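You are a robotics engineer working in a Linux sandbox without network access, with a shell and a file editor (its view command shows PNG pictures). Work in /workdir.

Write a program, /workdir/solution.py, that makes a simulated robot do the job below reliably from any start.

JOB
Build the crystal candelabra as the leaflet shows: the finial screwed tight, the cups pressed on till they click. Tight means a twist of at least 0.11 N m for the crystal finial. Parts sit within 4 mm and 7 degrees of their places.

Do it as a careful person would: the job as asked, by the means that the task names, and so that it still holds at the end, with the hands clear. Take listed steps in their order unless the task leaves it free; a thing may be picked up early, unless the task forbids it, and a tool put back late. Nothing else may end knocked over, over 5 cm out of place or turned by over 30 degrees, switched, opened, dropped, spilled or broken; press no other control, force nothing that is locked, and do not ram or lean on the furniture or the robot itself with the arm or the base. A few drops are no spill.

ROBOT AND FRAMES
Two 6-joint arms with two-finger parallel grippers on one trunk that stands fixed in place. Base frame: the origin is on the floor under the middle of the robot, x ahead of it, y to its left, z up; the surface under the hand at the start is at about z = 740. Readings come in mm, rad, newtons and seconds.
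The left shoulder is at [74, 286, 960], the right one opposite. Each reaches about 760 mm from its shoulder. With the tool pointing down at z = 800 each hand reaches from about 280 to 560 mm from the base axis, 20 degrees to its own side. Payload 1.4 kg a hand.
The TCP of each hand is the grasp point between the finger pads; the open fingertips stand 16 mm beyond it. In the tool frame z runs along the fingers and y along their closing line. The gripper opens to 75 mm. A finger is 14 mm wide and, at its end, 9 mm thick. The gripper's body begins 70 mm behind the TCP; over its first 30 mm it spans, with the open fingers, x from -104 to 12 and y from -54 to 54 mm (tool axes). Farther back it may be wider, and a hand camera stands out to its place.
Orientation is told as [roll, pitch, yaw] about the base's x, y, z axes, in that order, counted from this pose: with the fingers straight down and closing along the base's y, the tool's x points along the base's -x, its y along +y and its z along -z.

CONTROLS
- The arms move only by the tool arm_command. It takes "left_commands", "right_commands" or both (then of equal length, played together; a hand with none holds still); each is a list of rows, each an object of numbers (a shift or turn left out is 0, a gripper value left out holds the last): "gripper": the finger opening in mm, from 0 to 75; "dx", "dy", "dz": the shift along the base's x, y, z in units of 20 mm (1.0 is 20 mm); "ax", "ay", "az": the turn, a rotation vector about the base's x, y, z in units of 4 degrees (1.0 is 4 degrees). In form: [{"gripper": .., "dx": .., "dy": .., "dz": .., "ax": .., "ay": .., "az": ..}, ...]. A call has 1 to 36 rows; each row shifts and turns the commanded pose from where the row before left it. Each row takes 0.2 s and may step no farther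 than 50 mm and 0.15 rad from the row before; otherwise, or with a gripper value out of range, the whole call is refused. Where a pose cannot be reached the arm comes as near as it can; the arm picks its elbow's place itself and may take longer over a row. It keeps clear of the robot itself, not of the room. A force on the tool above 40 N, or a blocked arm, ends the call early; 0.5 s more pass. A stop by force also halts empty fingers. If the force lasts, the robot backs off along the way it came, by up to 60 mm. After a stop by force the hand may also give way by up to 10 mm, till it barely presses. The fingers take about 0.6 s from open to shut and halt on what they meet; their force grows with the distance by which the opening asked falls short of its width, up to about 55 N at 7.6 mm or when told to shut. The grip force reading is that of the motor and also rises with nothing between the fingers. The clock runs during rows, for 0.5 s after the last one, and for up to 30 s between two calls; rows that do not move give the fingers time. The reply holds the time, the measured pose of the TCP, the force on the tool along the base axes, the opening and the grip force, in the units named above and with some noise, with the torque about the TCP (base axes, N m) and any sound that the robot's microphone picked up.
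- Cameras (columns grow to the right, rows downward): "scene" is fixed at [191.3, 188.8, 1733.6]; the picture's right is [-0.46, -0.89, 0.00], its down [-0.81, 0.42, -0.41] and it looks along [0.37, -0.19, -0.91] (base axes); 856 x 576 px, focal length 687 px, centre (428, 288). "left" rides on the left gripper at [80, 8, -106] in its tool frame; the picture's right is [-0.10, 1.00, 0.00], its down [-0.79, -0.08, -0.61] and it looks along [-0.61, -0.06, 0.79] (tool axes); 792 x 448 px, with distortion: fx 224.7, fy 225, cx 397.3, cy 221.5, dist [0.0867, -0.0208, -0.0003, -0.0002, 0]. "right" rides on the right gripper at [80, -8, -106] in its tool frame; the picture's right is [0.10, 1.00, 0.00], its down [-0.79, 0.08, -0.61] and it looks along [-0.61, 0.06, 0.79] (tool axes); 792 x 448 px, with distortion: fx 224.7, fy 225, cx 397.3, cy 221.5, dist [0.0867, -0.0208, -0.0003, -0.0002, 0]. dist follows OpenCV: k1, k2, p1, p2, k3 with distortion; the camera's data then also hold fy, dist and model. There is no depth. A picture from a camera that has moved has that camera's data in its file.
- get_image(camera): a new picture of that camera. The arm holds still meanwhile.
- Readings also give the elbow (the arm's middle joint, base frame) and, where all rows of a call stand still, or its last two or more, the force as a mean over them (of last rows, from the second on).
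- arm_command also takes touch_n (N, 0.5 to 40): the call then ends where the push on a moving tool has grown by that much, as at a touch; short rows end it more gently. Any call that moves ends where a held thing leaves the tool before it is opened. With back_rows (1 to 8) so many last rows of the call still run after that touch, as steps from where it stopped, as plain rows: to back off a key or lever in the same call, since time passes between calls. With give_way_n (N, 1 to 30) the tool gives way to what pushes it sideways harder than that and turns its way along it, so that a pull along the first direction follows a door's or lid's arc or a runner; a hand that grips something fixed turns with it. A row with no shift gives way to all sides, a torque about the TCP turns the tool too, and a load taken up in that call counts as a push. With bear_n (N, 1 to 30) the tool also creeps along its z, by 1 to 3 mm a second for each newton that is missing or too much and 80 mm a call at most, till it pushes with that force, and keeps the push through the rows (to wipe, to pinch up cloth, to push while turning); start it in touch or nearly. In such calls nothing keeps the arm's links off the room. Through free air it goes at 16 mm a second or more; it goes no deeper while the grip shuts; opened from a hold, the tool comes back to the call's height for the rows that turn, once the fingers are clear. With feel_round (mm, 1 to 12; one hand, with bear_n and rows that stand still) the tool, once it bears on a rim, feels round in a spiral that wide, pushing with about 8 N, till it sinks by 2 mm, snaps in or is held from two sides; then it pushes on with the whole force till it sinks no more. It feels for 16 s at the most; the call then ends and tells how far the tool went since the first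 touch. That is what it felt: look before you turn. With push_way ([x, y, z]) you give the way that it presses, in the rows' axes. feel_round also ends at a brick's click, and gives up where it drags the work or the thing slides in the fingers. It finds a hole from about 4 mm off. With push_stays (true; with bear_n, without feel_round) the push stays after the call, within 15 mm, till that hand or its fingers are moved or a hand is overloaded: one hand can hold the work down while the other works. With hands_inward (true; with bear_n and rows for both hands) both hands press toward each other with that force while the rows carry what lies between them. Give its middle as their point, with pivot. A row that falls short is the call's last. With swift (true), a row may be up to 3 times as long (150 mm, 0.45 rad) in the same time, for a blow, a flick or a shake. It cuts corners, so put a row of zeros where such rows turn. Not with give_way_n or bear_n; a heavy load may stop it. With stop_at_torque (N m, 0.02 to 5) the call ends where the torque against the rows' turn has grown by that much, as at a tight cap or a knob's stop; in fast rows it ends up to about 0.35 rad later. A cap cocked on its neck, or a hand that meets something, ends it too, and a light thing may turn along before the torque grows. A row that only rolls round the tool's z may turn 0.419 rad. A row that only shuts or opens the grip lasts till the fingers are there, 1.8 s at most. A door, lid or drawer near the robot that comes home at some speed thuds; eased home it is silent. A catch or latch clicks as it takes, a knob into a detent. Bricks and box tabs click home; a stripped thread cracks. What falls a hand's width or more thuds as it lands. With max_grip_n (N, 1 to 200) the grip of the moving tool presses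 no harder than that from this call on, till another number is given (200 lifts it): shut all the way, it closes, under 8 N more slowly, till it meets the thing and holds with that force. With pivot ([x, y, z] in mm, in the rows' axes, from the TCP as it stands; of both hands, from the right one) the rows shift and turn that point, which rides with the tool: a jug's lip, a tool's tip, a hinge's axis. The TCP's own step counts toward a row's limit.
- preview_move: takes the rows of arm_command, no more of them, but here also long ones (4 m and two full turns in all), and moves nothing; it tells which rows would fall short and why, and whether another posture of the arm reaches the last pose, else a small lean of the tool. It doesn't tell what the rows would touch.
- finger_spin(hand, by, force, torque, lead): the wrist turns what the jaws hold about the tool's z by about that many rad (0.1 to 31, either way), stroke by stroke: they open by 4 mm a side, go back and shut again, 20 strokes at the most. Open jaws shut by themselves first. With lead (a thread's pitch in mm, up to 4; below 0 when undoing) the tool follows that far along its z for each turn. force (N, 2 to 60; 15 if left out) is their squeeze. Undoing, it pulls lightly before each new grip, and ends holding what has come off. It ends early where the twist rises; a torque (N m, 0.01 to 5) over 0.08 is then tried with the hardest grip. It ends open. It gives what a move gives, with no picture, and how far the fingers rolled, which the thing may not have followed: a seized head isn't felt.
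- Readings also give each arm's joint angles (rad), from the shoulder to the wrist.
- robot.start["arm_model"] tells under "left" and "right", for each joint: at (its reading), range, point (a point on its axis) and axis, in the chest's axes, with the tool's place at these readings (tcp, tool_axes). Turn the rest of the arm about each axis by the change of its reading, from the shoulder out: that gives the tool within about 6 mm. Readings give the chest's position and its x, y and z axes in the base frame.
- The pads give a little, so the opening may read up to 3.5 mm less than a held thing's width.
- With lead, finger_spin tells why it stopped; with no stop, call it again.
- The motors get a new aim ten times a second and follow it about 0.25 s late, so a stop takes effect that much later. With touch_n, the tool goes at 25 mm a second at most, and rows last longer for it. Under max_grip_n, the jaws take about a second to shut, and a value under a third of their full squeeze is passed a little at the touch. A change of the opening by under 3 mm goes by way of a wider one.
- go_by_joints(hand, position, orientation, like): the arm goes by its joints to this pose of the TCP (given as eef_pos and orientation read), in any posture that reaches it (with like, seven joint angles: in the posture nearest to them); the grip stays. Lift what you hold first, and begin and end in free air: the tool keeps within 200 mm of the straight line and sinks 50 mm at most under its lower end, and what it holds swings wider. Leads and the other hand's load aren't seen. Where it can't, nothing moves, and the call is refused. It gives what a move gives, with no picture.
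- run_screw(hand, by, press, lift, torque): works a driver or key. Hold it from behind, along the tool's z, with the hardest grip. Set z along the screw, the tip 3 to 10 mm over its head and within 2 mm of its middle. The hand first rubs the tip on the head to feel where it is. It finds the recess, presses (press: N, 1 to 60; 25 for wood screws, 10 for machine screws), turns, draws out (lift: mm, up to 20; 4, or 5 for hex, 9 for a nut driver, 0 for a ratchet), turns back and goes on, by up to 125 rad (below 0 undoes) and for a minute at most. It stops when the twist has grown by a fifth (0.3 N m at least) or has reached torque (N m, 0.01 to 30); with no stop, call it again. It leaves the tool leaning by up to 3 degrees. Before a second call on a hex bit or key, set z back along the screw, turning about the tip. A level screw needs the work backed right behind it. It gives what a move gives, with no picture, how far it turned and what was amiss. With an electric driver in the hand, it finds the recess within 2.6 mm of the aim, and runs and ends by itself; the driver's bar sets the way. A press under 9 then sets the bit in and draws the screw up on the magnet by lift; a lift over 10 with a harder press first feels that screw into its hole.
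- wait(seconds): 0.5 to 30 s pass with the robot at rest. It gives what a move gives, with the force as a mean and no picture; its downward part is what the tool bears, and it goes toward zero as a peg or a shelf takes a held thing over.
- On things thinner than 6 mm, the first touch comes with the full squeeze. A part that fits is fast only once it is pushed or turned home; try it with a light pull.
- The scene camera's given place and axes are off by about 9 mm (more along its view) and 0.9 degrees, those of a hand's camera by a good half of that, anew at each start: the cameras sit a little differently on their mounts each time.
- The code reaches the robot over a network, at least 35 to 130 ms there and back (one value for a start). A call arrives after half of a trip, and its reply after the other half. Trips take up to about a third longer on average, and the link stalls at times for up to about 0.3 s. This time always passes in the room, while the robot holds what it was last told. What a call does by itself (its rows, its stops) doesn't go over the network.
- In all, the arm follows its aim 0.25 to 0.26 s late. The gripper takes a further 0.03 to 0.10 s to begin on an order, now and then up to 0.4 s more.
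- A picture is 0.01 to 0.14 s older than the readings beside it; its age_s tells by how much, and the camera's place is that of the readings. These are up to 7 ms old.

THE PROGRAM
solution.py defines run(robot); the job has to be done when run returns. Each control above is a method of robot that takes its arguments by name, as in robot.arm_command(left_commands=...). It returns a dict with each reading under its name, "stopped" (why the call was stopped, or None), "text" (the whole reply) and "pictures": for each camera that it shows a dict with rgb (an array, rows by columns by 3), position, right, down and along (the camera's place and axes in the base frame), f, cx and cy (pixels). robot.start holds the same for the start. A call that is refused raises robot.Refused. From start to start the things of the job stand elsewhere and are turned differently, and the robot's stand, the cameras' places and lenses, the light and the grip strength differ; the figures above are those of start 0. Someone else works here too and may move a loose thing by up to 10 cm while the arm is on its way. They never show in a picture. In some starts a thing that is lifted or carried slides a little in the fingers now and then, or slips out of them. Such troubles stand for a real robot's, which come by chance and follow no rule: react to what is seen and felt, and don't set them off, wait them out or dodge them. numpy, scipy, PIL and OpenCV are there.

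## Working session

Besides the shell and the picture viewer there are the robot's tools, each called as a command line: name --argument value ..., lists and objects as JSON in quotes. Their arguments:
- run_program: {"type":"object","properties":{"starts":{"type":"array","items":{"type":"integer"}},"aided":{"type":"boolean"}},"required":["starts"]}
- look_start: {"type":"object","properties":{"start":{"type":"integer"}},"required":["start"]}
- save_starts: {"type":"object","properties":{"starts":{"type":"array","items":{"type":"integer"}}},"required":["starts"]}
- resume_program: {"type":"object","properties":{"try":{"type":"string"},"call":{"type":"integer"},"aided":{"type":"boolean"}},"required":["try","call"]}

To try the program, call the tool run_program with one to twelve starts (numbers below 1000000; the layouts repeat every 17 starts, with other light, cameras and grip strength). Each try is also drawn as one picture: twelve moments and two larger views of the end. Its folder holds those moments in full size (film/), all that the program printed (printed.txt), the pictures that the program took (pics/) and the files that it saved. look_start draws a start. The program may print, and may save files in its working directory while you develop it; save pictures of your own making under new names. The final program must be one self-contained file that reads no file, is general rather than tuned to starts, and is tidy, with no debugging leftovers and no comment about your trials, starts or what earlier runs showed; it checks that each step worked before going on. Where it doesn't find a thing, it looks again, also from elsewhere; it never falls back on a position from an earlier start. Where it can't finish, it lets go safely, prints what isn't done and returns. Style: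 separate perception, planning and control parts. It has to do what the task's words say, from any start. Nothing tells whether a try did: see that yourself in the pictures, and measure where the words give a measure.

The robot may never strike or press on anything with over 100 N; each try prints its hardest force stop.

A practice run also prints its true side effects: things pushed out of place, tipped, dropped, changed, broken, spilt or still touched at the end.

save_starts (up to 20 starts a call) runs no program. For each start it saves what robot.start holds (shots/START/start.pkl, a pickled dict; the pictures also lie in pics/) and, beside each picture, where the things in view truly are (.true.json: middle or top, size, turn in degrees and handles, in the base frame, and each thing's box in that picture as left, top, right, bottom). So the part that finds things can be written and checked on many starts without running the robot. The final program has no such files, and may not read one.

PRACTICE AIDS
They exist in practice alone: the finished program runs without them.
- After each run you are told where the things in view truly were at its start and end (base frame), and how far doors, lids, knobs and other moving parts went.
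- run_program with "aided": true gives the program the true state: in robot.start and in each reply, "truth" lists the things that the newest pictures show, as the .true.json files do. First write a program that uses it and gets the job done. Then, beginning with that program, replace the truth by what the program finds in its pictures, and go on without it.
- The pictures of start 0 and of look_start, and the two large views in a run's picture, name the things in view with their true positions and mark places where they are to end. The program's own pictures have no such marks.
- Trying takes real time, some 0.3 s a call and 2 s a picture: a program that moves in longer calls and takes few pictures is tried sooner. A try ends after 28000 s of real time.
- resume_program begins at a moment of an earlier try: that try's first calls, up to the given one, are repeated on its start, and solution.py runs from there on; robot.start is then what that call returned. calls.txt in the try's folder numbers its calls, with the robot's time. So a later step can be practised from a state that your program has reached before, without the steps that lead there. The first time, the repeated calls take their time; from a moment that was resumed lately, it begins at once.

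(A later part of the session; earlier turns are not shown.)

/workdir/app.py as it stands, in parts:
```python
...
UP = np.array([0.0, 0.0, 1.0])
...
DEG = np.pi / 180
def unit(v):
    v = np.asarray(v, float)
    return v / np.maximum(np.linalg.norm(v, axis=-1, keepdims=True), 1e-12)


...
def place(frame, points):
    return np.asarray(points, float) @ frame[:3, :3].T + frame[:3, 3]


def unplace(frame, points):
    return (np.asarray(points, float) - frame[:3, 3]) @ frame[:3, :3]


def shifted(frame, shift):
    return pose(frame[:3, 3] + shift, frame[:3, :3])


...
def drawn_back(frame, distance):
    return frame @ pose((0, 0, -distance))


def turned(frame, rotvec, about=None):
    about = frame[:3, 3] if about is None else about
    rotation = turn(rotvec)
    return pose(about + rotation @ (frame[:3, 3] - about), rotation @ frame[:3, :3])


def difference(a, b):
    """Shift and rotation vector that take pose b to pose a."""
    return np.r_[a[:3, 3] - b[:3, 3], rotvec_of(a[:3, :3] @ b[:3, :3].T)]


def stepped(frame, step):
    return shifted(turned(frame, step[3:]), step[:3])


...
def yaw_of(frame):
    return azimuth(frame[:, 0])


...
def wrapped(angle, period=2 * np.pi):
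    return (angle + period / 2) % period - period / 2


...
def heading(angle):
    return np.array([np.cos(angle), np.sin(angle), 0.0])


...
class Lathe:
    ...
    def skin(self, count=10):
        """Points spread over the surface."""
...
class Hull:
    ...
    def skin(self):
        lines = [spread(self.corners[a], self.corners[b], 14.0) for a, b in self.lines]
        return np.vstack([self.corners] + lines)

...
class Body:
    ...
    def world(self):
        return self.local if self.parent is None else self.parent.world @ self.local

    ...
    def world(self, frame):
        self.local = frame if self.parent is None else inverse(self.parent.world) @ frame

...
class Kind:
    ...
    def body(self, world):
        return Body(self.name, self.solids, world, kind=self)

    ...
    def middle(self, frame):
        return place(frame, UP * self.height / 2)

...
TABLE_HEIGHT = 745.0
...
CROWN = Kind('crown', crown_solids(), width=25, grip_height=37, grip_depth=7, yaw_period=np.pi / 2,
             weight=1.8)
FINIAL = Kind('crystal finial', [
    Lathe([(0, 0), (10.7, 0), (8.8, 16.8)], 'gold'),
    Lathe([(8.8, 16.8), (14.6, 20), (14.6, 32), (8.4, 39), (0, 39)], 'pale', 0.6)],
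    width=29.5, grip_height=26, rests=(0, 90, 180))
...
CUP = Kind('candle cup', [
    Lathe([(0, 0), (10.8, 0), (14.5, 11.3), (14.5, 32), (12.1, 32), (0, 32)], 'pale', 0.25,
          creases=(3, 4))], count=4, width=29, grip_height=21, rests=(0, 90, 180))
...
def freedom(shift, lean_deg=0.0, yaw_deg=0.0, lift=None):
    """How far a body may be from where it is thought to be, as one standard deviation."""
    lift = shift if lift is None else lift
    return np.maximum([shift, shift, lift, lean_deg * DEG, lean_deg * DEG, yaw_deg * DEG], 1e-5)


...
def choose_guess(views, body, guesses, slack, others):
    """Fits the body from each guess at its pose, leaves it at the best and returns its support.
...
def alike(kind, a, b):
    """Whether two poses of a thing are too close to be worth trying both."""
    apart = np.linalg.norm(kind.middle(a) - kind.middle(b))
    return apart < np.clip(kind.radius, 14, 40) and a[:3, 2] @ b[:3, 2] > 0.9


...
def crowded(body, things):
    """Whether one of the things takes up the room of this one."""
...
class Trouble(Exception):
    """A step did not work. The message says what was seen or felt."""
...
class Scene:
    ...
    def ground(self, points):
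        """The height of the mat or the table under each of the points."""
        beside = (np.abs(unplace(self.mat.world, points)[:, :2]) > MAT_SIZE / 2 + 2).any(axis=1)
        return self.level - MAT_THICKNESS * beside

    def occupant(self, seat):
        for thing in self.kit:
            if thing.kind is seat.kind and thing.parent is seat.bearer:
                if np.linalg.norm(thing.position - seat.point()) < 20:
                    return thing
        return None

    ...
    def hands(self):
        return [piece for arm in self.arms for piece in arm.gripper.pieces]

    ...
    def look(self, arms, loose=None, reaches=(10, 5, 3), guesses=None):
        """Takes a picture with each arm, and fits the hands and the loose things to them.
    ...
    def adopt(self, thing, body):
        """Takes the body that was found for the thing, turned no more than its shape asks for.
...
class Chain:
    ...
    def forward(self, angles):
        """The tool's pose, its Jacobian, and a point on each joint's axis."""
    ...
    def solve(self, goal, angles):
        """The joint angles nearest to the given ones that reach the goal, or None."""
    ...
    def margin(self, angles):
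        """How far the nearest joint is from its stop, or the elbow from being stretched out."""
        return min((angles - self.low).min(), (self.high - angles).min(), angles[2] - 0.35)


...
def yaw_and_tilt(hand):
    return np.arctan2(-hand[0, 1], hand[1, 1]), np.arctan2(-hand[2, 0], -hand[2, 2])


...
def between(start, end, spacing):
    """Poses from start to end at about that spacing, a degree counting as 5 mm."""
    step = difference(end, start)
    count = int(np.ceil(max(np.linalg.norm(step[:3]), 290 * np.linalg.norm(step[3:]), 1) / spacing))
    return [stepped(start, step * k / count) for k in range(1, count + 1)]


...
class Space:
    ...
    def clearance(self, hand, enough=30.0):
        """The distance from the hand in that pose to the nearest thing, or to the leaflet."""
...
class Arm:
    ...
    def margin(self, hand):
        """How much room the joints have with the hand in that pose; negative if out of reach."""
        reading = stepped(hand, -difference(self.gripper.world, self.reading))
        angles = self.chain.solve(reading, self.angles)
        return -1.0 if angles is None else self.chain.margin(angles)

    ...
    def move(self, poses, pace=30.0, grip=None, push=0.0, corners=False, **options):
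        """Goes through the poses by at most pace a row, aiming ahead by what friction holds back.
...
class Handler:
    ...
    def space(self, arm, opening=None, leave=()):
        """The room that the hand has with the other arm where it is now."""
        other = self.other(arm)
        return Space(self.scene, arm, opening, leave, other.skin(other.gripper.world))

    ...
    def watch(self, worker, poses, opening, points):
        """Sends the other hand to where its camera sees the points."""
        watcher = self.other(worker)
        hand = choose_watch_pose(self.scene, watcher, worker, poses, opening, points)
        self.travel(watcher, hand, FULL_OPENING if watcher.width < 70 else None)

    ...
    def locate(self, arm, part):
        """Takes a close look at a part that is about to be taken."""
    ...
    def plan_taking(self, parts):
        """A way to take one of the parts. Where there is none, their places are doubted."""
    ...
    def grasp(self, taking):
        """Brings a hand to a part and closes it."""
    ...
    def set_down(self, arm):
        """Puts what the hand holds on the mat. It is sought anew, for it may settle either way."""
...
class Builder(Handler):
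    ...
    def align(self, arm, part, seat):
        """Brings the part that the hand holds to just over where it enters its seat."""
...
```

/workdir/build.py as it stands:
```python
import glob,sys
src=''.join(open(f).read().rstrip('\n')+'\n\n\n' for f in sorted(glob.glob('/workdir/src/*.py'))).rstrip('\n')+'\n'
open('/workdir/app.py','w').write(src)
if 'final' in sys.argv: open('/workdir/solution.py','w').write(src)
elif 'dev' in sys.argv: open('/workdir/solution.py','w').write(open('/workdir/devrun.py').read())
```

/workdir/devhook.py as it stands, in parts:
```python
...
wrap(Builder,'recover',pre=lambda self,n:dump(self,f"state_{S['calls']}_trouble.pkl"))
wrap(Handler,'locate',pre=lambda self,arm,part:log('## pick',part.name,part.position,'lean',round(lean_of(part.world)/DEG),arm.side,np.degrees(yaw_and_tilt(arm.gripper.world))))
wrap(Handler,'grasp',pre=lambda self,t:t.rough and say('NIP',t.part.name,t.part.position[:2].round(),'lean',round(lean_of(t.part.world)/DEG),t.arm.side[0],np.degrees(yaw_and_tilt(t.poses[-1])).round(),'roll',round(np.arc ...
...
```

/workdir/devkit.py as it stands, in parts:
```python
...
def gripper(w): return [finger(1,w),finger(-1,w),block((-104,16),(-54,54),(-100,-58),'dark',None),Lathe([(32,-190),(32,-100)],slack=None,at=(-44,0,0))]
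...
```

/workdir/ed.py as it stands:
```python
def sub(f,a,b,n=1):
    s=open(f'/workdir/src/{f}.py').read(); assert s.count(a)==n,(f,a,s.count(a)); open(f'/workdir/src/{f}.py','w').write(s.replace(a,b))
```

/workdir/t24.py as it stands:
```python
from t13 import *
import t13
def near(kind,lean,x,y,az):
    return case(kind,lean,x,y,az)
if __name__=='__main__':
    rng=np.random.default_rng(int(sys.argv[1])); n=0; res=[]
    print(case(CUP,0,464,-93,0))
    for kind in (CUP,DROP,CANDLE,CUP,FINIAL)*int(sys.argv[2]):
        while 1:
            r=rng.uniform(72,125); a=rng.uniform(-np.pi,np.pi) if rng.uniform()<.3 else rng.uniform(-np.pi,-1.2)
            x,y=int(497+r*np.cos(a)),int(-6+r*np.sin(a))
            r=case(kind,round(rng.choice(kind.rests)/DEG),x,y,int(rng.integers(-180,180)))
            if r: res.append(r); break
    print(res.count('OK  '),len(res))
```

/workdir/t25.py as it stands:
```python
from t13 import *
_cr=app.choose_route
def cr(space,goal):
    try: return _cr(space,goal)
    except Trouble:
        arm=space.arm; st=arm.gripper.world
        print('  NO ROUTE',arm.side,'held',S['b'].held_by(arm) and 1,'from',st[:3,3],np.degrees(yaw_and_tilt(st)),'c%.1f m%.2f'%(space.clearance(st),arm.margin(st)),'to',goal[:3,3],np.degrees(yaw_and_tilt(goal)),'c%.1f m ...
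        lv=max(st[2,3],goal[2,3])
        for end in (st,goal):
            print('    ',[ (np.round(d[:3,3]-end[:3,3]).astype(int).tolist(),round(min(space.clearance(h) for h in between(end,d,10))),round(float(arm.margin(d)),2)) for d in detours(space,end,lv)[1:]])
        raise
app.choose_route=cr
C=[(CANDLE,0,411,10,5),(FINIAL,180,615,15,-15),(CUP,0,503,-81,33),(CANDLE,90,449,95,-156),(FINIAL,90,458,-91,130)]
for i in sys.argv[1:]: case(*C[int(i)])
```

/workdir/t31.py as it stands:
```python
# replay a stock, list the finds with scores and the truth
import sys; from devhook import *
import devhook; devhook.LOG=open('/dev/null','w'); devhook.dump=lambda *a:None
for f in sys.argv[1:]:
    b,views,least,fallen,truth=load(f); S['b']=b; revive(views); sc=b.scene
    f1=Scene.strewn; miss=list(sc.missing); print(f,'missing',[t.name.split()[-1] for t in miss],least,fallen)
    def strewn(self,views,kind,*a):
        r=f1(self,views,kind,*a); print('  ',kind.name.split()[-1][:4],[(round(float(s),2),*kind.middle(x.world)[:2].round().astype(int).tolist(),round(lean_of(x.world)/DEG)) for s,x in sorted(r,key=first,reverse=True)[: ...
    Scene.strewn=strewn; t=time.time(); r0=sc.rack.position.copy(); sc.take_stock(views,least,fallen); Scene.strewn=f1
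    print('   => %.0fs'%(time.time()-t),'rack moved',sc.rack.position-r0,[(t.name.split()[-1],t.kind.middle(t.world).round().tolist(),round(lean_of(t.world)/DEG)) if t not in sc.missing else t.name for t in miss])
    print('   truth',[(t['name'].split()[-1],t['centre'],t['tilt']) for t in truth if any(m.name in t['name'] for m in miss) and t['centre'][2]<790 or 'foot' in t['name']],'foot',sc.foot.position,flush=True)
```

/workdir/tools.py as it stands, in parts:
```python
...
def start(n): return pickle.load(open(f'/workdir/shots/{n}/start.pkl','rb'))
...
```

```bash
cd /workdir; export OMP_NUM_THREADS=1 OPENBLAS_NUM_THREADS=1; cat > /tmp/e1.py <<'E'
import sys; sys.path.insert(0,'/workdir')
from ed import sub
# ---- kit
sub('20_kit',"width=29.5, grip_height=26, rests=(0, 90, 180))","width=29.5, grip_height=26, rests=(0, 78, 90, 180))")
sub('20_kit',"grip_height=21, rests=(0, 90, 180))","grip_height=21, rests=(0, 70, 90, 180))")
# ---- control
sub('60_control','''    def margin(self, hand):
        """How much room the joints have with the hand in that pose; negative if out of reach."""
        reading = stepped(hand, -difference(self.gripper.world, self.reading))
        angles = self.chain.solve(reading, self.angles)
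        return -1.0 if angles is None else self.chain.margin(angles)
''','''    def posture(self, hand):
        """The joint angles at which the hand has about that pose; None if it is out of reach."""
        reading = stepped(hand, -difference(self.gripper.world, self.reading))
        return self.chain.solve(reading, self.angles)
''')
sub('60_control','''    """The robot, its latest readings, whether it has heard a click, and if its arms came near."""
''','''    """The robot, its latest readings, and whether it has heard a click.

    Near misses counts how often it has held an arm back from its trunk or its other arm.
    """
''')
sub('60_control',"'other arm' in reply['text']","'would meet' in reply['text']")
# ---- planning
sub('50_plan','''    The gap to the other arm is widened each time that the robot has stopped for it.
    """

    LEAST_STRAIN, ARM_GAP = 0.68, 6.0
''','''    The gaps to the other arm and the trunk widen each time that the robot has stopped for one.
    """

    LEAST_STRAIN, ARM_GAP = 0.68, 6.0
    TRUNK_FRONT, TRUNK_TOP, MOTOR_RADIUS = 104.0, 1180.0, 62.0
''')
sub('50_plan','''        self.arm_gap = self.ARM_GAP + 12 * min(arm.link.near_misses, 3)
''','''        caution = min(arm.link.near_misses, 3)
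        self.arm_gap, self.front = self.ARM_GAP + 12 * caution, self.TRUNK_FRONT + 5 * caution
''')
sub('50_plan','''    def is_roomy(self, hand):
        return self.clearance(hand) > 25 and self.arm.margin(hand) > 0.03
''','''    def margin(self, hand):
        """How much room the arm has with the hand in that pose; negative if it can't get there.

        That is the room of its joints, unless the wrist's motor is nearer to a thing or the back
        of the hand nearer to the trunk. Of those gaps, 60 mm count as one rad.
        """
        angles = self.arm.posture(hand)
        if angles is None:
            return -1.0
        reading, _, joints = self.arm.chain.forward(angles)
        motor = place(hand, unplace(reading, joints[4]))
        x, _, z = place(reading, self.corners).T
        gaps = np.r_[np.linalg.norm(self.points - motor, axis=1) - self.pads - self.MOTOR_RADIUS,
                     x[z < self.TRUNK_TOP] - self.front]
        return min(self.arm.chain.margin(angles), gaps.min(initial=60) / 60)

    def is_roomy(self, hand):
        return self.clearance(hand) > 25 and self.margin(hand) > 0.03
''')
sub('50_plan',"margin = min(margin, self.arm.margin(hand))","margin = min(margin, self.margin(hand))")
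sub('50_plan',"(340, 270 * side, TABLE_HEIGHT + 260)","(340, 325 * side, TABLE_HEIGHT + 260)")
sub('50_plan','''    ends, shortfalls = np.array([start[:3, 3], goal[:3, 3]]), {}
''','''    ends, shortfalls = np.array([start[:3, 3], goal[:3, 3]]), {}
    cramped = space.margin(start) - 0.03
''')
sub('50_plan','''        return worst if all(arm.margin(hand) > 0 for hand in between(a, b, 90)) else np.inf
''','''        for hand in between(a, b, 35):
            if space.margin(hand) < min(0, cramped + np.linalg.norm(hand[:3, 3] - ends[0]) / 400):
                return np.inf
        return worst
''')
sub('50_plan','''def bearing(arm, point):
''','''def retreats(space):
    """Poses to which the hand can be drawn out of the work: if there is room, along its fingers."""
    hand = space.arm.gripper.world
    ahead = heading(yaw_and_tilt(hand)[0])

    def room(way):
        return min(min(space.clearance(passed, 3), 60 * space.margin(passed))
                   for passed in between(hand, shifted(hand, 45 * way), 15))

    ways = unit([-hand[:3, 2], UP, UP - ahead, 0.35 * UP - ahead, UP + 0.4 * ahead])
    return [shifted(hand, 45 * way) for way in sorted(ways, key=room, reverse=True)]


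def bearing(arm, point):
''')
sub('50_plan','''    free = [min(space.arm.margin(hand), space.arm.margin(drawn_back(hand, 45))) > 0.06
''','''    free = [min(space.margin(hand), space.margin(drawn_back(hand, 45))) > 0.06
''')
# ---- scene
sub('38_scene','''    def unfinished(self):
        """The seats that lack their part, or whose part is yet to be made fast.

        They come in the leaflet's order, and within a step from the far side to the near.
        """
        seats = [seat for seat in self.seats for part in [self.occupant(seat)]
                 if not part or (seat.kind in (FINIAL, CUP) and not part.fixed)]
''','''    def is_finished(self, seat):
        """Whether the seat has its part, made fast if it can be.

        The crown must also stand square, as long as no finial keeps it from being turned.
        """
        part = self.occupant(seat)
        if part is self.crown and not any(thing.kind is FINIAL and thing.parent is self.foot
                                          for thing in self.kit):
            return abs(wrapped(yaw_of(part.local) - yaw_of(seat.local), CROWN.yaw_period)) < 4 * DEG
        return part is not None and (part.fixed or seat.kind not in (FINIAL, CUP))

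    def unfinished(self):
        """The unfinished seats in the leaflet's order, and within a step from far to near."""
        seats = [seat for seat in self.seats if not self.is_finished(seat)]
''')
sub('38_scene','''            if score > self.SURELY_SEEN and not crowded(body, others):
                self.adopt(thing, body)
                return True
''','''            if score > self.SURELY_SEEN and not crowded(body, others):
                before, slack = thing.local, freedom(1, 0, bool(thing.kind.yaw_period), lift=0)
                self.adopt(thing, body)
                choose_guess(views, thing, [before, thing.local], slack, others + self.hands())
                return True
''')
sub('38_scene','''        """What it counts against a find that a closer look has shown nothing there before."""
        return 0.08 * sum(kind is body.kind and alike(kind, frame, body.world)
                          for kind, frame in self.refuted)
''','''        """What counts against a find: that a closer look has shown nothing there before, or that
        it lies on the pale table, where the mat's edge looks like that of a part.
        """
        refusals = sum(kind is body.kind and alike(kind, frame, body.world)
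                       for kind, frame in self.refuted)
        return 0.08 * (refusals + (self.ground([body.kind.middle(body.world)])[0] < self.level))
''')
# ---- job
sub('70_job','''        if min(space.clearance(hand) for hand in poses) < 20:
''','''        if not all(space.is_roomy(hand) for hand in poses):
''')
sub('70_job','''    def locate(self, arm, part):
        """Takes a close look at a part that is about to be taken."""
        kind, lying = part.kind, abs(part.world[2, 2]) < 0.97
''','''    def locate(self, taking):
        """Takes a close look at a part that is about to be taken.

        A camera that is low over the mat can't tell how far away it is, so the other one helps.
        """
        arm, part, arms = taking.arm, taking.part, [taking.arm]
        kind, lying = part.kind, abs(part.world[2, 2]) < 0.97
        sight = unit(kind.middle(part.world) - arm.gripper.camera.position)
        if part.parent is None and sight[2] > -0.37:
            self.watch(arm, taking.poses, taking.opening, place(part.world, kind.skin[::8]))
            arms = self.arms
''')
sub('70_job',"self.scene.look([arm], {part: slack}, (16, 8, 3), guesses)","self.scene.look(arms, {part: slack}, (16, 8, 3), guesses)")
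sub('70_job',"        self.locate(arm, part)\n","        self.locate(taking)\n")
sub('70_job','''            arm.move([drawn_back(arm.gripper.world, 45)], 16)


# ====''','''            self.back_off(arm)

    def back_off(self, arm):
        """Draws the hand out of the work. Where it is stopped, it takes the next best way."""
        for hand in retreats(self.space(arm)):
            try:
                arm.move([hand], 16)
                return
            except Trouble as trouble:
                print(f'While backing off: {trouble}.')


# ====''')
sub('70_job','''        if part:
            self.grasp(self.plan_taking([part]))
''','''        if part:
            self.set_down(self.worker)
            self.grasp(self.plan_taking([part]))
''')
sub('70_job','''            self.align(self.worker, part, seat)
            self.enter''','''            self.align(self.worker, part, seat)
            if self.scene.unfinished()[0].kind is not seat.kind:
                raise Trouble(f'the {self.scene.unfinished()[0].kind.name} is out of place')
            self.enter''')
sub('70_job',"int(np.ceil(max(start - low, 0) / 32)) + 1)[1:]:","int(np.ceil(max(start - low, 1) / 32)) + 1)[1:]:")
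E
python3 /tmp/e1.py && python3 build.py dev && grep -n "\.margin(" app.py t13.py t25.py stage.py devhook.py; awk 'length>100' app.py; cat t13.py
```

```text
app.py:1485:        return min(self.arm.chain.margin(angles), gaps.min(initial=60) / 60)
app.py:1488:        return self.clearance(hand) > 25 and self.margin(hand) > 0.03
app.py:1501:            margin = min(margin, self.margin(hand))
app.py:1546:    cramped = space.margin(start) - 0.03
app.py:1558:            if space.margin(hand) < min(0, cramped + np.linalg.norm(hand[:3, 3] - ends[0]) / 400):
app.py:1582:        return min(min(space.clearance(passed, 3), 60 * space.margin(passed))
app.py:1864:    free = [min(space.margin(hand), space.margin(drawn_back(hand, 45))) > 0.06
t25.py:7:        print('  NO ROUTE',arm.side,'held',S['b'].held_by(arm) and 1,'from',st[:3,3],np.degrees(yaw_and_tilt(st)),'c%.1f m%.2f'%(space.clearance(st),arm.margin(st)),'to',goal[:3,3],np.degrees(yaw_and_tilt(goal)),'c%.1f m%.2f'%(space.clearance(goal),arm.margin(goal)))
t25.py:10:            print('    ',[ (np.round(d[:3,3]-end[:3,3]).astype(int).tolist(),round(min(space.clearance(h) for h in between(end,d,10))),round(float(arm.margin(d)),2)) for d in detours(space,end,lv)[1:]])
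# offline: plan the handling of a part lying anywhere
from devhook import *
def fake_move(self,poses,pace=30,grip=None,push=0,corners=False,**k):
    for h in poses:
        for g in between(self.gripper.world,h,60):
            if self._solve(g)[1] is None: raise Trouble('unreachable in move')
            teleport(self,g)
    if grip is not None: self.set_grip(grip)
def fake_grip(self,w,**k):
    self.link.readings[self.side+'_width']=w if w else S['kind'].width; self.refresh()
Arm.move=fake_move; Arm.set_grip=fake_grip; Arm.steer=lambda self,b,goal,*a:teleport(self,shifted(self.gripper.world,goal-b.position))
Handler.locate=lambda *a:None; Handler.observe=lambda *a:1
story=[]
def search(self):
    for p in list(self.scene.missing):
        k=p.kind; a=p.world[:3,2]; lean=min(list(k.rests)+([np.pi-r for r in k.rests] if k in BEADS else []),key=lambda r:abs(r-lean_of(p.world))); c=place(p.world,UP*k.height/2)
        p.world=upright(c[0],c[1],self.scene.level,np.arctan2(a[1],a[0]))@k.resting(lean); self.scene.missing.remove(p)
        story.append(f'rest{lean/DEG:.0f}@{c[0]:.0f},{c[1]:.0f},az{np.arctan2(a[1],a[0])/DEG:.0f}')
    for arm in self.arms: self.park(arm)
Handler.search=search; app.print=lambda *a:None
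import devhook; devhook.say=devhook.log=lambda *a:None
_ct=choose_taking
def ct(sc,parts):
    r=_ct(sc,parts)
    if r is None: raise Trouble('no hand can take')
    y,t=np.degrees(yaw_and_tilt(r.poses[-1])); S['kind']=r.part.kind
    story.append(f"{r.arm.side[0]}(y{y:.0f},t{t:.0f},th{yaw_and_tilt(r.grip)[1]/DEG:.0f}{',back' if r.way_out[2]<.9 else ''}{',narrow' if r.opening<r.part.kind.width+15 else ''}{',NIP%.0f'%(np.arcsin(r.poses[-1][2,1])/DEG) if r.rough else ''})"); return r
app.choose_taking=ct
def case(kind,lean,x,y,az):
    f={BALL:'8_stock',SPACER:'37_bead',BARREL:'67_spacer',FINIAL:'127_crown',DROP:'329_drop'}.get(kind,'372_trouble')
    b=S['b']=load(f'runs/026_start1/state_{f}.pkl'); sc=b.scene; S['kind']=kind; story.clear()
    def fill(k,keep):
        for s in sorted([s for s in sc.seats if s.kind is k],key=lambda s:-np.linalg.norm(s.point()[:2]))[:4-keep]:
            p=min(sc.spares(k),key=lambda t:np.linalg.norm(t.position[:2])); p.rest_on(s.bearer,s.local); p.fixed=k is CUP
    if kind is CUP: fill(CUP,1)
    if kind is CANDLE: fill(CUP,0); fill(CANDLE,1)
    for arm in b.arms: teleport(arm,park_pose(arm))
    p=sc.spares(kind)[0]; p.rest_on(None); p.world=upright(x,y,sc.level,az*DEG)@kind.resting(lean*DEG)
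    if crowded(p,[t for t in sc.things if t is not p]): return None
    t=time.process_time()
    for _ in range(3):
        try: b.fetch(sc.unfinished()[0]); r='OK  '; break
        except (Trouble,Impasse) as e:
            r='FAIL'; story.append(str(e))
            if 'no hand' in str(e): break
    print(r,kind.name.split()[-1],lean,(x,y),'az',az,'cpu%.0f'%(time.process_time()-t),*story,flush=True); return r
if __name__=='__main__':
    rng=np.random.default_rng(int(sys.argv[1]))
    for kind in (CUP,DROP,CANDLE,FINIAL,BARREL,CUP,DROP,CANDLE)*int(sys.argv[2]):
        while 1:
            u=rng.uniform(); src={CUP:(455,-230),DROP:(480,-230),CANDLE:(480,-230),FINIAL:(383,-230),BARREL:(390,150)}[kind]
            x,y=(np.array(src)*(1-u)+u*np.array([450,-30])+rng.normal(0,25,2)).round().astype(int).tolist()
            if case(kind,round(rng.choice(kind.rests)/DEG),x,y,int(rng.integers(-180,180))): break
```

```bash
cd /workdir; export OMP_NUM_THREADS=1 OPENBLAS_NUM_THREADS=1; cat > /tmp/e2.py <<'E'
import sys; sys.path.insert(0,'/workdir')
from ed import sub
sub('70_job',"def watch(self, worker, poses, opening, points):","def watch(self, worker, poses, opening, points, ask_way=False):")
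sub('70_job',"FULL_OPENING if watcher.width < 70 else None)","FULL_OPENING if watcher.width < 70 else None, ask_way)")
sub('70_job',"self.watch(arm, passed, part.kind.width + 12, mouth)","self.watch(arm, passed, part.kind.width + 12, mouth, ask_way=True)")
E
python3 /tmp/e2.py; python3 build.py dev
sed -i "s/wrap(Handler,'locate',pre=lambda self,arm,part:log('## pick',part.name,part.position,'lean',round(lean_of(part.world)\/DEG),arm.side,np.degrees(yaw_and_tilt(arm.gripper.world))))/wrap(Handler,'locate',pre=lambda self,t:log('## pick',t.part.name,t.part.position,'lean',round(lean_of(t.part.world)\/DEG),t.arm.side,np.degrees(yaw_and_tilt(t.arm.gripper.world))))/" devhook.py; grep -n "'locate'" devhook.py | cut -c1-120
sed -i 's/arm\.margin(/space.margin(/g' t25.py
sed -i "s/^Handler.locate=lambda \*a:None; /Scene.look=lambda *a,**k:None; Handler.confirm=lambda *a,**k:None; /" t13.py
(timeout 560 python3 t13.py 5 4 > /tmp/o1.txt 2>&1 &) ; timeout 560 python3 t24.py 3 4 > /tmp/o2.txt 2>&1; cut -c1-210 /tmp/o1.txt /tmp/o2.txt
```

```text
145:wrap(Handler,'locate',pre=lambda self,t:log('## pick',t.part.name,t.part.position,'lean',round(lean_of(t.part.world)
OK   cup 90 (418, -75) az -78 cpu3 r(y-78,t-30,th60)
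OK   drop 84 (453, -90) az 143 cpu12 r(y1,t55,th-27,back,NIP0) rest84@386,-223,az84 r(y84,t-4,th80)
OK   candle 90 (447, -112) az -83 cpu2 r(y-83,t-30,th60)
OK   finial 0 (427, -44) az 133 cpu23 r(y45,t55,th55,back,NIP0) rest0@387,-103,az31 r(y43,t40,th40)
OK   bead 0 (397, 85) az -174 cpu2 l(y-33,t45,th45)
OK   cup 70 (452, -89) az -23 cpu9 r(y-12,t50,th118,back,NIP15) rest70@386,-303,az-6 r(y-6,t-0,th70)
OK   drop 84 (406, -63) az -128 cpu6 r(y54,t45,th-39,back,NIP0) rest84@386,-223,az121 r(y121,t-34,th50)
OK   candle 90 (466, -178) az 96 cpu6 r(y96,t20,th110,back) rest90@386,-303,az-0 r(y-0,t-10,th80)
OK   cup 0 (474, -73) az -17 cpu32 r(y9,t55,th55,back,NIP15) rest0@386,-303,az97 r(y-0,t30,th30)
OK   drop 84 (443, -61) az -48 cpu16 r(y-1,t55,th136,back,NIP0) rest84@386,-223,az-34 r(y-34,t6,th90)
OK   candle 0 (480, -108) az 50 cpu3 r(y49,t60,th60)
OK   finial 180 (380, -204) az -45 cpu12 r(y125,t-30,th150) rest90@386,-263,az7 r(y7,t-0,th90)
OK   bead 0 (429, 2) az 107 cpu3 r(y27,t45,th45)
OK   cup 0 (431, -132) az 158 cpu2 r(y48,t35,th35)
OK   drop 84 (418, -7) az -140 cpu3 l(y-140,t-34,th50)
OK   candle 0 (430, -77) az -28 cpu2 r(y43,t55,th55)
OK   cup 90 (468, -164) az -27 cpu3 r(y-27,t50,th140) rest90@386,-303,az-0 r(y-0,t-10,th80)
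OK   drop 84 (469, -231) az -36 cpu15 r(y92,t35,th-45,back,NIP0) rest84@387,-103,az-27 r(y-27,t46,th130) rest84@386,-223,az13 r(y13,t-4,th80)
OK   candle 0 (439, -74) az 175 cpu5 r(y31,t50,th50)
OK   finial 90 (387, -186) az -35 cpu2 r(y-35,t-0,th90)
OK   bead 90 (376, 124) az -130 cpu2 l(y50,t-10,th80)
OK   cup 90 (455, -77) az 19 cpu16 r(y20,t55,th145,back,NIP0) rest90@386,-303,az-1 r(y-1,t-10,th80)
OK   drop 84 (479, -234) az -20 cpu17 r(y-2,t35,th119,back,NIP0) rest84@386,-223,az-4 r(y-4,t46,th130) rest84@386,-223,az13 r(y13,t-4,th80)
OK   candle 0 (445, -160) az -8 cpu2 r(y20,t50,th50)
OK   cup 0 (463, -92) az -59 cpu5 r(y39,t50,th50,back)
OK   drop 84 (449, -98) az 166 cpu8 r(y-11,t55,th-29,back,NIP0) rest84@387,-103,az138 r(y138,t-34,th50)
OK   candle 90 (476, -143) az -32 cpu16 r(y-29,t20,th109,NIP15) rest90@386,-303,az-3 r(y-3,t-0,th90)
OK   finial 0 (393, -200) az 14 cpu1 r(y17,t40,th40)
OK   bead 0 (439, 157) az -130 cpu3 l(y15,t45,th45)
OK   cup 180 (430, -169) az -78 cpu9 r(y-88,t-30,th150) rest90@386,-303,az-0 r(y-0,t-10,th80)
FAIL drop 84 (495, -73) az 64 cpu8 no hand can take
FAIL candle 0 (507, -61) az -97 cpu62 no hand can take
OK   cup 0 (464, -93) az 0 cpu3 r(y39,t50,th50,back)
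OK  
OK   cup 180 (472, 66) az 29 cpu30 l(y-10,t55,th-125,back,NIP-30) rest90@390,297,az49 l(y49,t-20,th70)
OK   drop 84 (450, -67) az -85 cpu4 r(y-85,t-24,th60)
OK   candle 0 (583, -76) az 139 cpu46 r(y73,t50,th50,back,NIP0) rest0@386,-303,az-0 r(y12,t50,th50)
OK   cup 90 (483, -99) az 92 cpu34 r(y35,t55,th124,back,NIP-15) rest90@386,-303,az53 r(y53,t-10,th80)
OK   finial 180 (478, -90) az 132 cpu30 r(y47,t55,th-125,back,NIP0) rest90@386,-303,az-80 r(y-80,t-30,th60)
OK   cup 70 (436, -45) az -130 cpu4 r(y50,t50,th-20,back) rest0@386,-303,az17 r(y-0,t30,th30)
OK   drop 84 (424, -100) az -67 cpu13 r(y-71,t0,th85,narrow,NIP15) rest84@386,-223,az19 r(y19,t-4,th80)
OK   candle 90 (527, 102) az -46 cpu9 l(y-51,t50,th140,back,NIP0) rest90@430,297,az5 l(y5,t-10,th80)
OK   cup 180 (515, -80) az -106 cpu37 r(y-24,t35,th-145,back,NIP45) rest90@386,-303,az-90 r(y-90,t-30,th60)
OK   finial 78 (502, 99) az 79 cpu13 l(y-93,t55,th-23,back,NIP0) rest0@390,297,az160 l(y-0,t40,th40)
OK   cup 0 (472, -86) az 65 cpu20 r(y37,t55,th55,back,NIP0) rest0@386,-303,az40 r(y-0,t30,th30)
FAIL drop 84 (485, -120) az -63 cpu10 no hand can take
OK   candle 90 (441, -59) az 144 cpu26 r(y-24,t50,th-43,back,narrow,NIP15) rest90@386,-303,az98 r(y98,t-35,th55)
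OK   cup 70 (429, -48) az 46 cpu19 r(y44,t55,th125,back,NIP0) rest90@386,-303,az1 r(y1,t-10,th80)
OK   finial 180 (435, -66) az -134 cpu29 r(y42,t55,th-125,back,NIP0) rest90@386,-303,az-80 r(y-80,t-30,th60)
FAIL cup 90 (498, 76) az -115 cpu28 no hand can take
OK   drop 84 (402, -45) az 90 cpu14 r(y84,t45,th129,back,NIP0) rest84@386,-223,az19 r(y19,t-4,th80)
OK   candle 90 (382, 20) az 44 cpu17 r(y45,t45,th135,back,NIP0) rest90@386,-223,az52 r(y52,t-0,th90)
OK   cup 70 (492, -110) az 104 cpu30 r(y24,t55,th80,back,NIP0) rest90@386,-303,az69 r(y69,t-30,th60)
OK   finial 78 (423, -18) az -111 cpu26 r(y57,t55,th-26,back,NIP-15) rest0@386,-303,az-160 r(y-0,t40,th40)
18 20
```

```bash
cd /workdir; export OMP_NUM_THREADS=1 OPENBLAS_NUM_THREADS=1; grep -B1 -A1 "^## follow rack" runs/038_start40[47]/dev.log | grep -o "start40.\|^.*follow rack.*" | head -20; ls runs/038_start40[247]/looks/stock*; grep -n "## stock\|## follow rack" runs/038_start40[247]/dev.log | cut -c1-170
```

```text
start404
runs/038_start404/dev.log:## follow rack [ 538.4 -233.8  748.9] True [ 538.9 -204.8  748.9]
start404
start404
runs/038_start404/dev.log:## follow rack [ 538.9 -204.4  748.9] True [ 538.8 -233.9  748.9]
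start404
start404
runs/038_start404/dev.log:## follow rack [ 537.8 -235.   748.9] True [ 537.8 -199.5  748.9]
start404
start404
runs/038_start404/dev.log:## follow rack [ 537.7 -200.2  748.9] True [ 537.3 -233.6  748.9]
start404
start407
runs/038_start407/dev.log:## follow rack [ 526.  -247.8  746.1] True [ 599.4 -247.4  746.1]
start407
start407
runs/038_start407/dev.log:## follow rack [ 599.4 -247.4  746.1] True [ 531.8 -244.2  746.1]
start407
start407
runs/038_start407/dev.log:## follow rack [ 531.8 -244.2  746.1] True [ 524.3 -248.5  746.1]
runs/038_start402/looks/stock_200.pkl
runs/038_start402/looks/stock_220.pkl
runs/038_start402/looks/stock_47.pkl
runs/038_start402/looks/stock_630.pkl
runs/038_start402/looks/stock_8.pkl
runs/038_start404/looks/stock_183.pkl
runs/038_start404/looks/stock_191.pkl
runs/038_start404/looks/stock_465.pkl
runs/038_start404/looks/stock_489.pkl
runs/038_start404/looks/stock_50.pkl
runs/038_start404/looks/stock_509.pkl
runs/038_start404/looks/stock_667.pkl
runs/038_start404/looks/stock_792.pkl
runs/038_start404/looks/stock_8.pkl
runs/038_start404/looks/stock_828.pkl
runs/038_start407/looks/stock_173.pkl
runs/038_start407/looks/stock_441.pkl
runs/038_start407/looks/stock_48.pkl
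runs/038_start407/looks/stock_695.pkl
runs/038_start407/looks/stock_707.pkl
runs/038_start407/looks/stock_8.pkl
runs/038_start407/looks/stock_854.pkl
runs/038_start407/looks/stock_879.pkl
runs/038_start407/looks/stock_891.pkl
runs/038_start407/looks/stock_901.pkl
runs/038_start407/looks/stock_926.pkl
runs/038_start407/looks/stock_973.pkl
runs/038_start402/dev.log:9:## stock [] [('foot', [496.0, -9.0, 745.0], 0), ('rack', [537.0, -237.0, 745.0], 0), ('bead', [393.0, 291.0, 745.0], 0), ('spacer', [393.0, 21
runs/038_start402/dev.log:67:## stock [] [('cup', [414.0, -8.0, 759.0], 90), ('finial', [481.0, -86.0, 745.0], 0)]
runs/038_start402/dev.log:284:## stock [] [('finial', [481.0, -86.0, 745.0], 0), ('cup', [663.0, 35.0, 737.0], 0)]
runs/038_start402/dev.log:318:## stock [] [('finial', [381.0, -156.0, 745.0], 0)]
runs/038_start402/dev.log:1094:## stock [] [('cup', [416.0, -12.0, 759.0], 90)]
runs/038_start404/dev.log:9:## stock [] [('foot', [496.0, -6.0, 749.0], 0), ('rack', [539.0, -234.0, 749.0], 0), ('bead', [390.0, 292.0, 749.0], 0), ('spacer', [391.0, 21
runs/038_start404/dev.log:70:## stock [] [('cup', [421.0, 30.0, 749.0], 0), ('drop', [398.0, 87.0, 752.0], 84)]
runs/038_start404/dev.log:252:## follow rack [ 538.4 -233.8  748.9] True [ 538.9 -204.8  748.9]
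runs/038_start404/dev.log:253:## stock ['pink crystal drop', 'pink crystal drop', 'pink crystal drop', 'white taper candle'] [('cup', [420.0, 30.0, 749.0], 0)]
runs/038_start404/dev.log:266:## follow rack [ 538.9 -204.4  748.9] True [ 538.8 -233.9  748.9]
runs/038_start404/dev.log:267:## stock [] [('drop', [539.0, -317.0, 761.0], 0), ('drop', [538.0, -206.0, 761.0], 0), ('drop', [538.0, -261.0, 761.0], 0), ('candle', [614.
runs/038_start404/dev.log:811:## stock [] [('drop', [392.0, 79.0, 752.0], 84)]
runs/038_start404/dev.log:856:## stock [] [('drop', [386.0, 67.0, 752.0], 84)]
runs/038_start404/dev.log:890:## stock [] [('drop', [350.0, 292.0, 752.0], 84)]
runs/038_start404/dev.log:1140:## stock [] [('cup', [382.0, 291.0, 749.0], 0)]
runs/038_start404/dev.log:1348:## follow rack [ 537.8 -235.   748.9] True [ 537.8 -199.5  748.9]
runs/038_start404/dev.log:1349:## stock [] [('candle', [612.0, -152.0, 749.0], 0)]
runs/038_start404/dev.log:1396:## follow rack [ 537.7 -200.2  748.9] True [ 537.3 -233.6  748.9]
runs/038_start404/dev.log:1407:## stock [] []
runs/038_start407/dev.log:9:## stock [] [('foot', [489.0, -19.0, 746.0], 0), ('rack', [525.0, -247.0, 746.0], 0), ('bead', [392.0, 283.0, 746.0], 0), ('spacer', [390.0, 2
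runs/038_start407/dev.log:69:## stock [] [('cup', [414.0, 52.0, 761.0], 90), ('candle', [428.0, -135.0, 757.0], 90)]
runs/038_start407/dev.log:239:## stock [] [('cup', [387.0, -38.0, 761.0], 90), ('candle', [640.0, -16.0, 757.0], 90)]
runs/038_start407/dev.log:980:## stock [] [('drop', [361.0, -281.0, 749.0], 84)]
runs/038_start407/dev.log:1400:## stock ['candle cup'] []
runs/038_start407/dev.log:1422:## stock [] [('cup', [385.0, 277.0, 746.0], 0)]
runs/038_start407/dev.log:1432:## follow rack [ 526.  -247.8  746.1] True [ 599.4 -247.4  746.1]
runs/038_start407/dev.log:1486:## follow rack [ 599.4 -247.4  746.1] True [ 531.8 -244.2  746.1]
runs/038_start407/dev.log:1617:## follow rack [ 531.8 -244.2  746.1] True [ 524.3 -248.5  746.1]
runs/038_start407/dev.log:1674:## stock [] [('candle', [428.0, -136.0, 757.0], 90)]
runs/038_start407/dev.log:1709:## stock ['white taper candle'] []
runs/038_start407/dev.log:1722:## follow rack [ 523.9 -247.5  746.1] True [ 525.1 -221.5  746.1]
runs/038_start407/dev.log:1723:## stock [] [('candle', [652.0, 2.0, 749.0], 90)]
runs/038_start407/dev.log:1738:## follow rack [ 524.7 -221.2  746.1] True [ 524.1 -247.4  746.1]
runs/038_start407/dev.log:1739:## stock [] [('candle', [369.0, -263.0, 757.0], 90)]
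runs/038_start407/dev.log:1770:## stock [] []
runs/038_start407/dev.log:1833:## stock [] []
```

```bash
cd /workdir; export OMP_NUM_THREADS=1 OPENBLAS_NUM_THREADS=1; (timeout 570 python3 t31.py runs/038_start404/looks/stock_{183,792}.pkl runs/038_start407/looks/stock_{173,891}.pkl > /tmp/o1.txt 2>&1 &); timeout 570 python3 t31.py runs/038_start401/looks/stock_{49,176}.pkl runs/038_start402/looks/stock_{200,47}.pkl > /tmp/o2.txt 2>&1; sleep 20; cut -c1-220 /tmp/o1.txt /tmp/o2.txt; sed -n 1429,1436p runs/038_start407/dev.log | cut -c1-200
```

```text
runs/038_start404/looks/stock_183.pkl missing ['cup'] 0.42 True
   rack [(0.47, 539, -205, 0), (0.37, 476, -175, 0)]
   cup [(0.47, 420, 30, 0), (0.44, 659, 201, 0), (0.44, 664, 93, 0), (0.42, 662, 109, 0), (0.42, 664, 80, 0)]
   => 38s rack moved [0.3 0.2 0. ] [('cup', [420.0, 30.0, 765.0], 0)]
   truth [('foot', [495.0, -5.0, 838.0], 0), ('cup', [419.0, 32.0, 764.0], 0), ('cup', [455.0, -205.0, 764.0], 0)] foot [497.   -6.4 748.9]
runs/038_start404/looks/stock_792.pkl missing ['candle'] 0.42 True
   rack [(0.45, 538, -200, 0)]
   cand [(0.45, 612, -152, 0), (0.41, 606, -153, 0), (0.39, 659, 81, 90), (0.36, 665, 80, 90), (0.35, 648, -45, 90)]
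   => 34s rack moved [-0.1  0.2 -0. ] [('candle', [612.0, -152.0, 812.0], 0)]
   truth [('foot', [493.0, -6.0, 838.0], 0)] foot [494.8  -8.5 748.9]
runs/038_start407/looks/stock_173.pkl missing ['cup', 'candle'] 0.42 True
   rack [(0.4, 527, -196, 0), (0.38, 551, -273, 0), (0.32, 496, -233, 0)]
   cand [(0.43, 642, 39, 90), (0.42, 653, 54, 90), (0.4, 653, 47, 90), (0.37, 744, 61, 90), (0.36, 746, 72, 90)]
   cup [(0.41, 399, 40, 0), (0.38, 396, -53, 0), (0.37, 653, -119, 0), (0.37, 654, -78, 0), (0.37, 410, -84, 0)]
   => 60s rack moved [0.  0.3 0. ] ['candle cup', 'white taper candle']
   truth [('foot', [487.0, -19.0, 838.0], 0), ('candle', [404.0, -86.0, 759.0], 90), ('cup', [396.0, 42.0, 763.0], 90), ('cup', [443.0, -218.0, 764.0], 0)] foot [490.  -18.5 746.1]
runs/038_start407/looks/stock_891.pkl missing ['candle'] 0.36 True
   rack [(0.48, 525, -222, 0)]
   cand [(0.42, 650, -56, 90), (0.36, 653, 53, 90), (0.35, 281, -19, 0), (0.35, 653, 51, 90), (0.34, 640, -60, 90)]
   => 33s rack moved [0.  0.3 0. ] ['white taper candle']
   truth [('foot', [488.0, -19.0, 838.0], 0), ('candle', [376.0, -317.0, 758.0], 90)] foot [490.7 -18.4 746.1]
runs/038_start401/looks/stock_49.pkl missing ['cup', 'finial'] 0.42 True
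   rack [(0.53, 528, -250, 0)]
   cup [(0.5, 384, -2, 0), (0.49, 436, -92, 0), (0.44, 441, -90, 70), (0.44, 438, -88, 90), (0.44, 437, -88, 70)]
   fini [(0.62, 436, -98, 78), (0.59, 436, -99, 90), (0.49, 439, -88, 78), (0.49, 448, -220, 0), (0.49, 440, -88, 90)]
   => 59s rack moved [-0.5  0.   0. ] [('cup', [384.0, -2.0, 763.0], 0), ('finial', [436.0, -98.0, 761.0], 78)]
   truth [('foot', [490.0, -21.0, 838.0], 0), ('finial', [435.0, -97.0, 762.0], 78), ('cup', [386.0, 1.0, 762.0], 90), ('cup', [445.0, -220.0, 764.0], 0)] foot [490.2 -21.5 746.8]
runs/038_start401/looks/stock_176.pkl missing ['finial', 'cup'] 0.42 True
   rack [(0.45, 530, -217, 0), (0.36, 487, -176, 0)]
   cup [(0.51, 436, -90, 0), (0.47, 385, -5, 0), (0.45, 658, -61, 0), (0.44, 657, -77, 0), (0.44, 386, 0, 180)]
   fini [(0.65, 447, -276, 0), (0.56, 446, -331, 0), (0.5, 448, -221, 0), (0.5, 436, -91, 180), (0.44, 433, -98, 90)]
   => 59s rack moved [0.1 0.2 0. ] [('finial', [393.0, -5.0, 761.0], 90), ('cup', [436.0, -90.0, 763.0], 0)]
   truth [('foot', [490.0, -21.0, 838.0], 0), ('finial', [435.0, -97.0, 762.0], 78), ('cup', [386.0, 1.0, 762.0], 90), ('cup', [445.0, -220.0, 764.0], 0)] foot [490.4 -21.  746.8]
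runs/038_start402/looks/stock_200.pkl missing ['finial', 'cup'] 0.42 True
   rack [(0.38, 537, -269, 0), (0.36, 519, -229, 0), (0.34, 537, -172, 0), (0.32, 562, -258, 0), (0.29, 612, -231, 0)]
   cup [(0.44, 663, 35, 0), (0.42, 481, -85, 0), (0.42, 400, -16, 0), (0.42, 665, 8, 0), (0.41, 661, 61, 0)]
   fini [(0.61, 481, -86, 0), (0.54, 456, -264, 0), (0.48, 455, -319, 0), (0.37, 744, -148, 180), (0.32, 745, -181, 0)]
   => 52s rack moved [0.1 0.4 0. ] [('finial', [481.0, -86.0, 764.0], 0), 'candle cup']
   truth [('foot', [495.0, -4.0, 838.0], 0), ('finial', [480.0, -83.0, 767.0], 0), ('cup', [402.0, -17.0, 763.0], 71), ('cup', [455.0, -205.0, 764.0], 0)] foot [496.2  -7.2 745. ]
runs/038_start402/looks/stock_47.pkl missing ['cup', 'finial'] 0.42 True
   rack [(0.61, 536, -237, 0), (0.29, 504, -196, 0)]
   cup [(0.65, 403, -21, 70), (0.53, 404, -21, 90), (0.48, 402, -22, 70), (0.48, 482, -86, 0), (0.48, 402, -21, 90)]
   fini [(0.64, 481, -86, 0), (0.49, 456, -318, 0), (0.49, 456, -263, 0), (0.36, 414, -20, 90), (0.35, 413, -21, 78)]
   => 41s rack moved [-0.5 -0.1  0. ] [('cup', [403.0, -21.0, 761.0], 70), ('finial', [481.0, -86.0, 764.0], 0)]
   truth [('foot', [495.0, -4.0, 838.0], 0), ('finial', [480.0, -83.0, 767.0], 0), ('cup', [402.0, -17.0, 763.0], 71), ('cup', [455.0, -205.0, 764.0], 0)] foot [496.5  -7.7 745. ]
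710 t1395.6 r n0 d[0. 0. 0. 0. 0. 0.] at[ 317.  -158.   912.4] lag[ 3.8  0.1  1.5 -0.1  0.5  1. ] F[0.5, 0.3, 0.2] T[-0.01, 0.01, -0.03] w20.0 g0.1 {'seconds': 0.5}  
711 t1398.7 l n11 d[  6.4   2.6  -3.7  -9.5  52.2 -41.4] at[383.  279.5 821.5] lag[-0.9 -0.5  0.2  0.5 -0.3 -0. ] F[-1.8, 0.8, 0.3] T[0.01, -0.06, 0.01] w49.2 g0.0   
## pick candle cup [369.4 283.6 760.6] lean 90 left [-12.1 -20.4]
## follow rack [ 526.  -247.8  746.1] True [ 599.4 -247.4  746.1]
  LOOK 177 cpu2.2 l q0.75/254 d[0.8 0.1 1.5 0.  0.1 0.5]
     LOW foot@490,-18:0.43/33
     candle cup 0.81/48 moved[ 0.6  2.1 -0.  -0.  -0.  -9.4] +-[0.3 0.5 0.  0.  0.  1.2] at[369.9 285.6 760.6] lean90.0 err[ 2.2  1.  -0.5] true[379.0, 279.0, 763.0] tilt90 yaw-112.0
713 t1403.8 l n9 d[ -1.8  -3.3 -53.6   0.1  -0.3  -9.9] at[382.3 273.9 768.6] lag[ 0.2 -2.8  0.9  0.3 -0.4 -0.2] F[1.5, 0.1, 0.9] T[0.06, 0.05, -0.01] w49.2 g0.0   
```

```bash
cd /workdir; export OMP_NUM_THREADS=1 OPENBLAS_NUM_THREADS=1; n=$(grep -n "finial is not seen where" runs/038_start401/dev.log | cut -d: -f1); sed -n "$((n-6)),$((n))p" runs/038_start401/dev.log | cut -c1-220; grep -n "not seen where" -B4 runs/038_start40[24]/dev.log | grep -v " t[0-9]" | cut -c1-230
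```

```text
177 t387.8 l n8 d[   5.8 -115.7 -125.3  -16.8  -27.    23.6] at[330.1  10.3 788.1] lag[ 2.5  0.4  2.9 -0.2  0.3  0. ] F[-0.3, 1.4, 1.8] T[0.02, 0.02, 0.0] w49.9 g0.0   
## pick crystal finial [411.3 -10.5 761.4] lean 90 left [-17.1  49.6]
follow foot [490.4 -21.  746.8] False [490.4 -21.  746.8]
  LOOK 43 cpu2.0 l q0.70/590 d[ 0.4  1.2 -1.1  0.5 -0.  -0.3]
     LOW foot@490,-21:0.30/46 finial@410,-4:0.41/38
     crystal finial 0.49/38 moved[-1.7  6.2 -0.  -0.  -0.  -6.2] +-[2.8 1.7 0.  0.  0.  3.4] at[409.6  -4.3 761.4] lean90.0 err[-43.7 100.3   0.6] true[435.0, -97.0, 762.0] tilt78 yaw-134.0
## A step did not work: the crystal finial is not seen where it was.
runs/038_start402/dev.log-1073-## pick candle cup [663.   34.8 737. ] lean 0 left [-43.1  55.1]
runs/038_start402/dev.log-1074-  LOOK 126 cpu0.7 l q0.68/541 d[-0.2 -0.5  1.   0.1 -0.2  0.3]
runs/038_start402/dev.log-1075-     LOW cup@680,19:0.40/78
runs/038_start402/dev.log-1076-     candle cup 0.44/78 moved[ 17.3 -16.1  14.5 -99.8  43.   99.8] +-[0.8 0.9 0.  0.  0.  0. ] at[680.3  18.7 751.5] lean90.0 err[  89.4   34.1 -160.5] true[578.0, 0.0, 915.0] tilt0 yaw125.0
runs/038_start402/dev.log:1077:## A step did not work: the candle cup is not seen where it was.
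--
runs/038_start404/dev.log-830-follow candle cup [420.3  28.7 748.9] False [420.3  28.7 748.9]
runs/038_start404/dev.log-831-  LOOK 109 cpu2.0 l q0.60/639 d[ 0.3 -0.8  0.9  0.2  0.1 -0.2]
runs/038_start404/dev.log-832-     LOW foot@495,-9:0.32/46 drop@393,80:0.22/62 cup@420,29:0.27/65
runs/038_start404/dev.log-833-     pink crystal drop 0.25/62 moved[ 0.5  0.8 -0.   0.  -0.  -7. ] +-[1.3 2.  0.  0.  0.  1.7] at[392.9  79.8 751.8] lean84.0 err[ 3.1 12.5 -0.2] true[386.0, 33.0, 755.0] tilt84 yaw4.0
runs/038_start404/dev.log:834:## A step did not work: the pink crystal drop is not seen where it was.
--
runs/038_start404/dev.log-1326-## pick white taper candle [649.    3.  759.5] lean 90 left [-69.9  50.1]
runs/038_start404/dev.log-1327-  LOOK 170 cpu0.8 l q0.67/579 d[ 1.5 -0.7  2.8 -0.1 -0.1  0. ]
runs/038_start404/dev.log-1328-     LOW candle@650,5:0.37/77
runs/038_start404/dev.log-1329-     white taper candle 0.41/77 moved[ 0.8  1.6  0.  -0.  -0.   0.1] +-[0.4 1.8 0.  0.  0.  0.3] at[649.8   4.6 759.5] lean90.0 err[ 39.1 212.4 -52.4] true[609.0, -150.0, 811.0] tilt0 yaw-92.0
runs/038_start404/dev.log:1330:## A step did not work: the white taper candle is not seen where it was.
```

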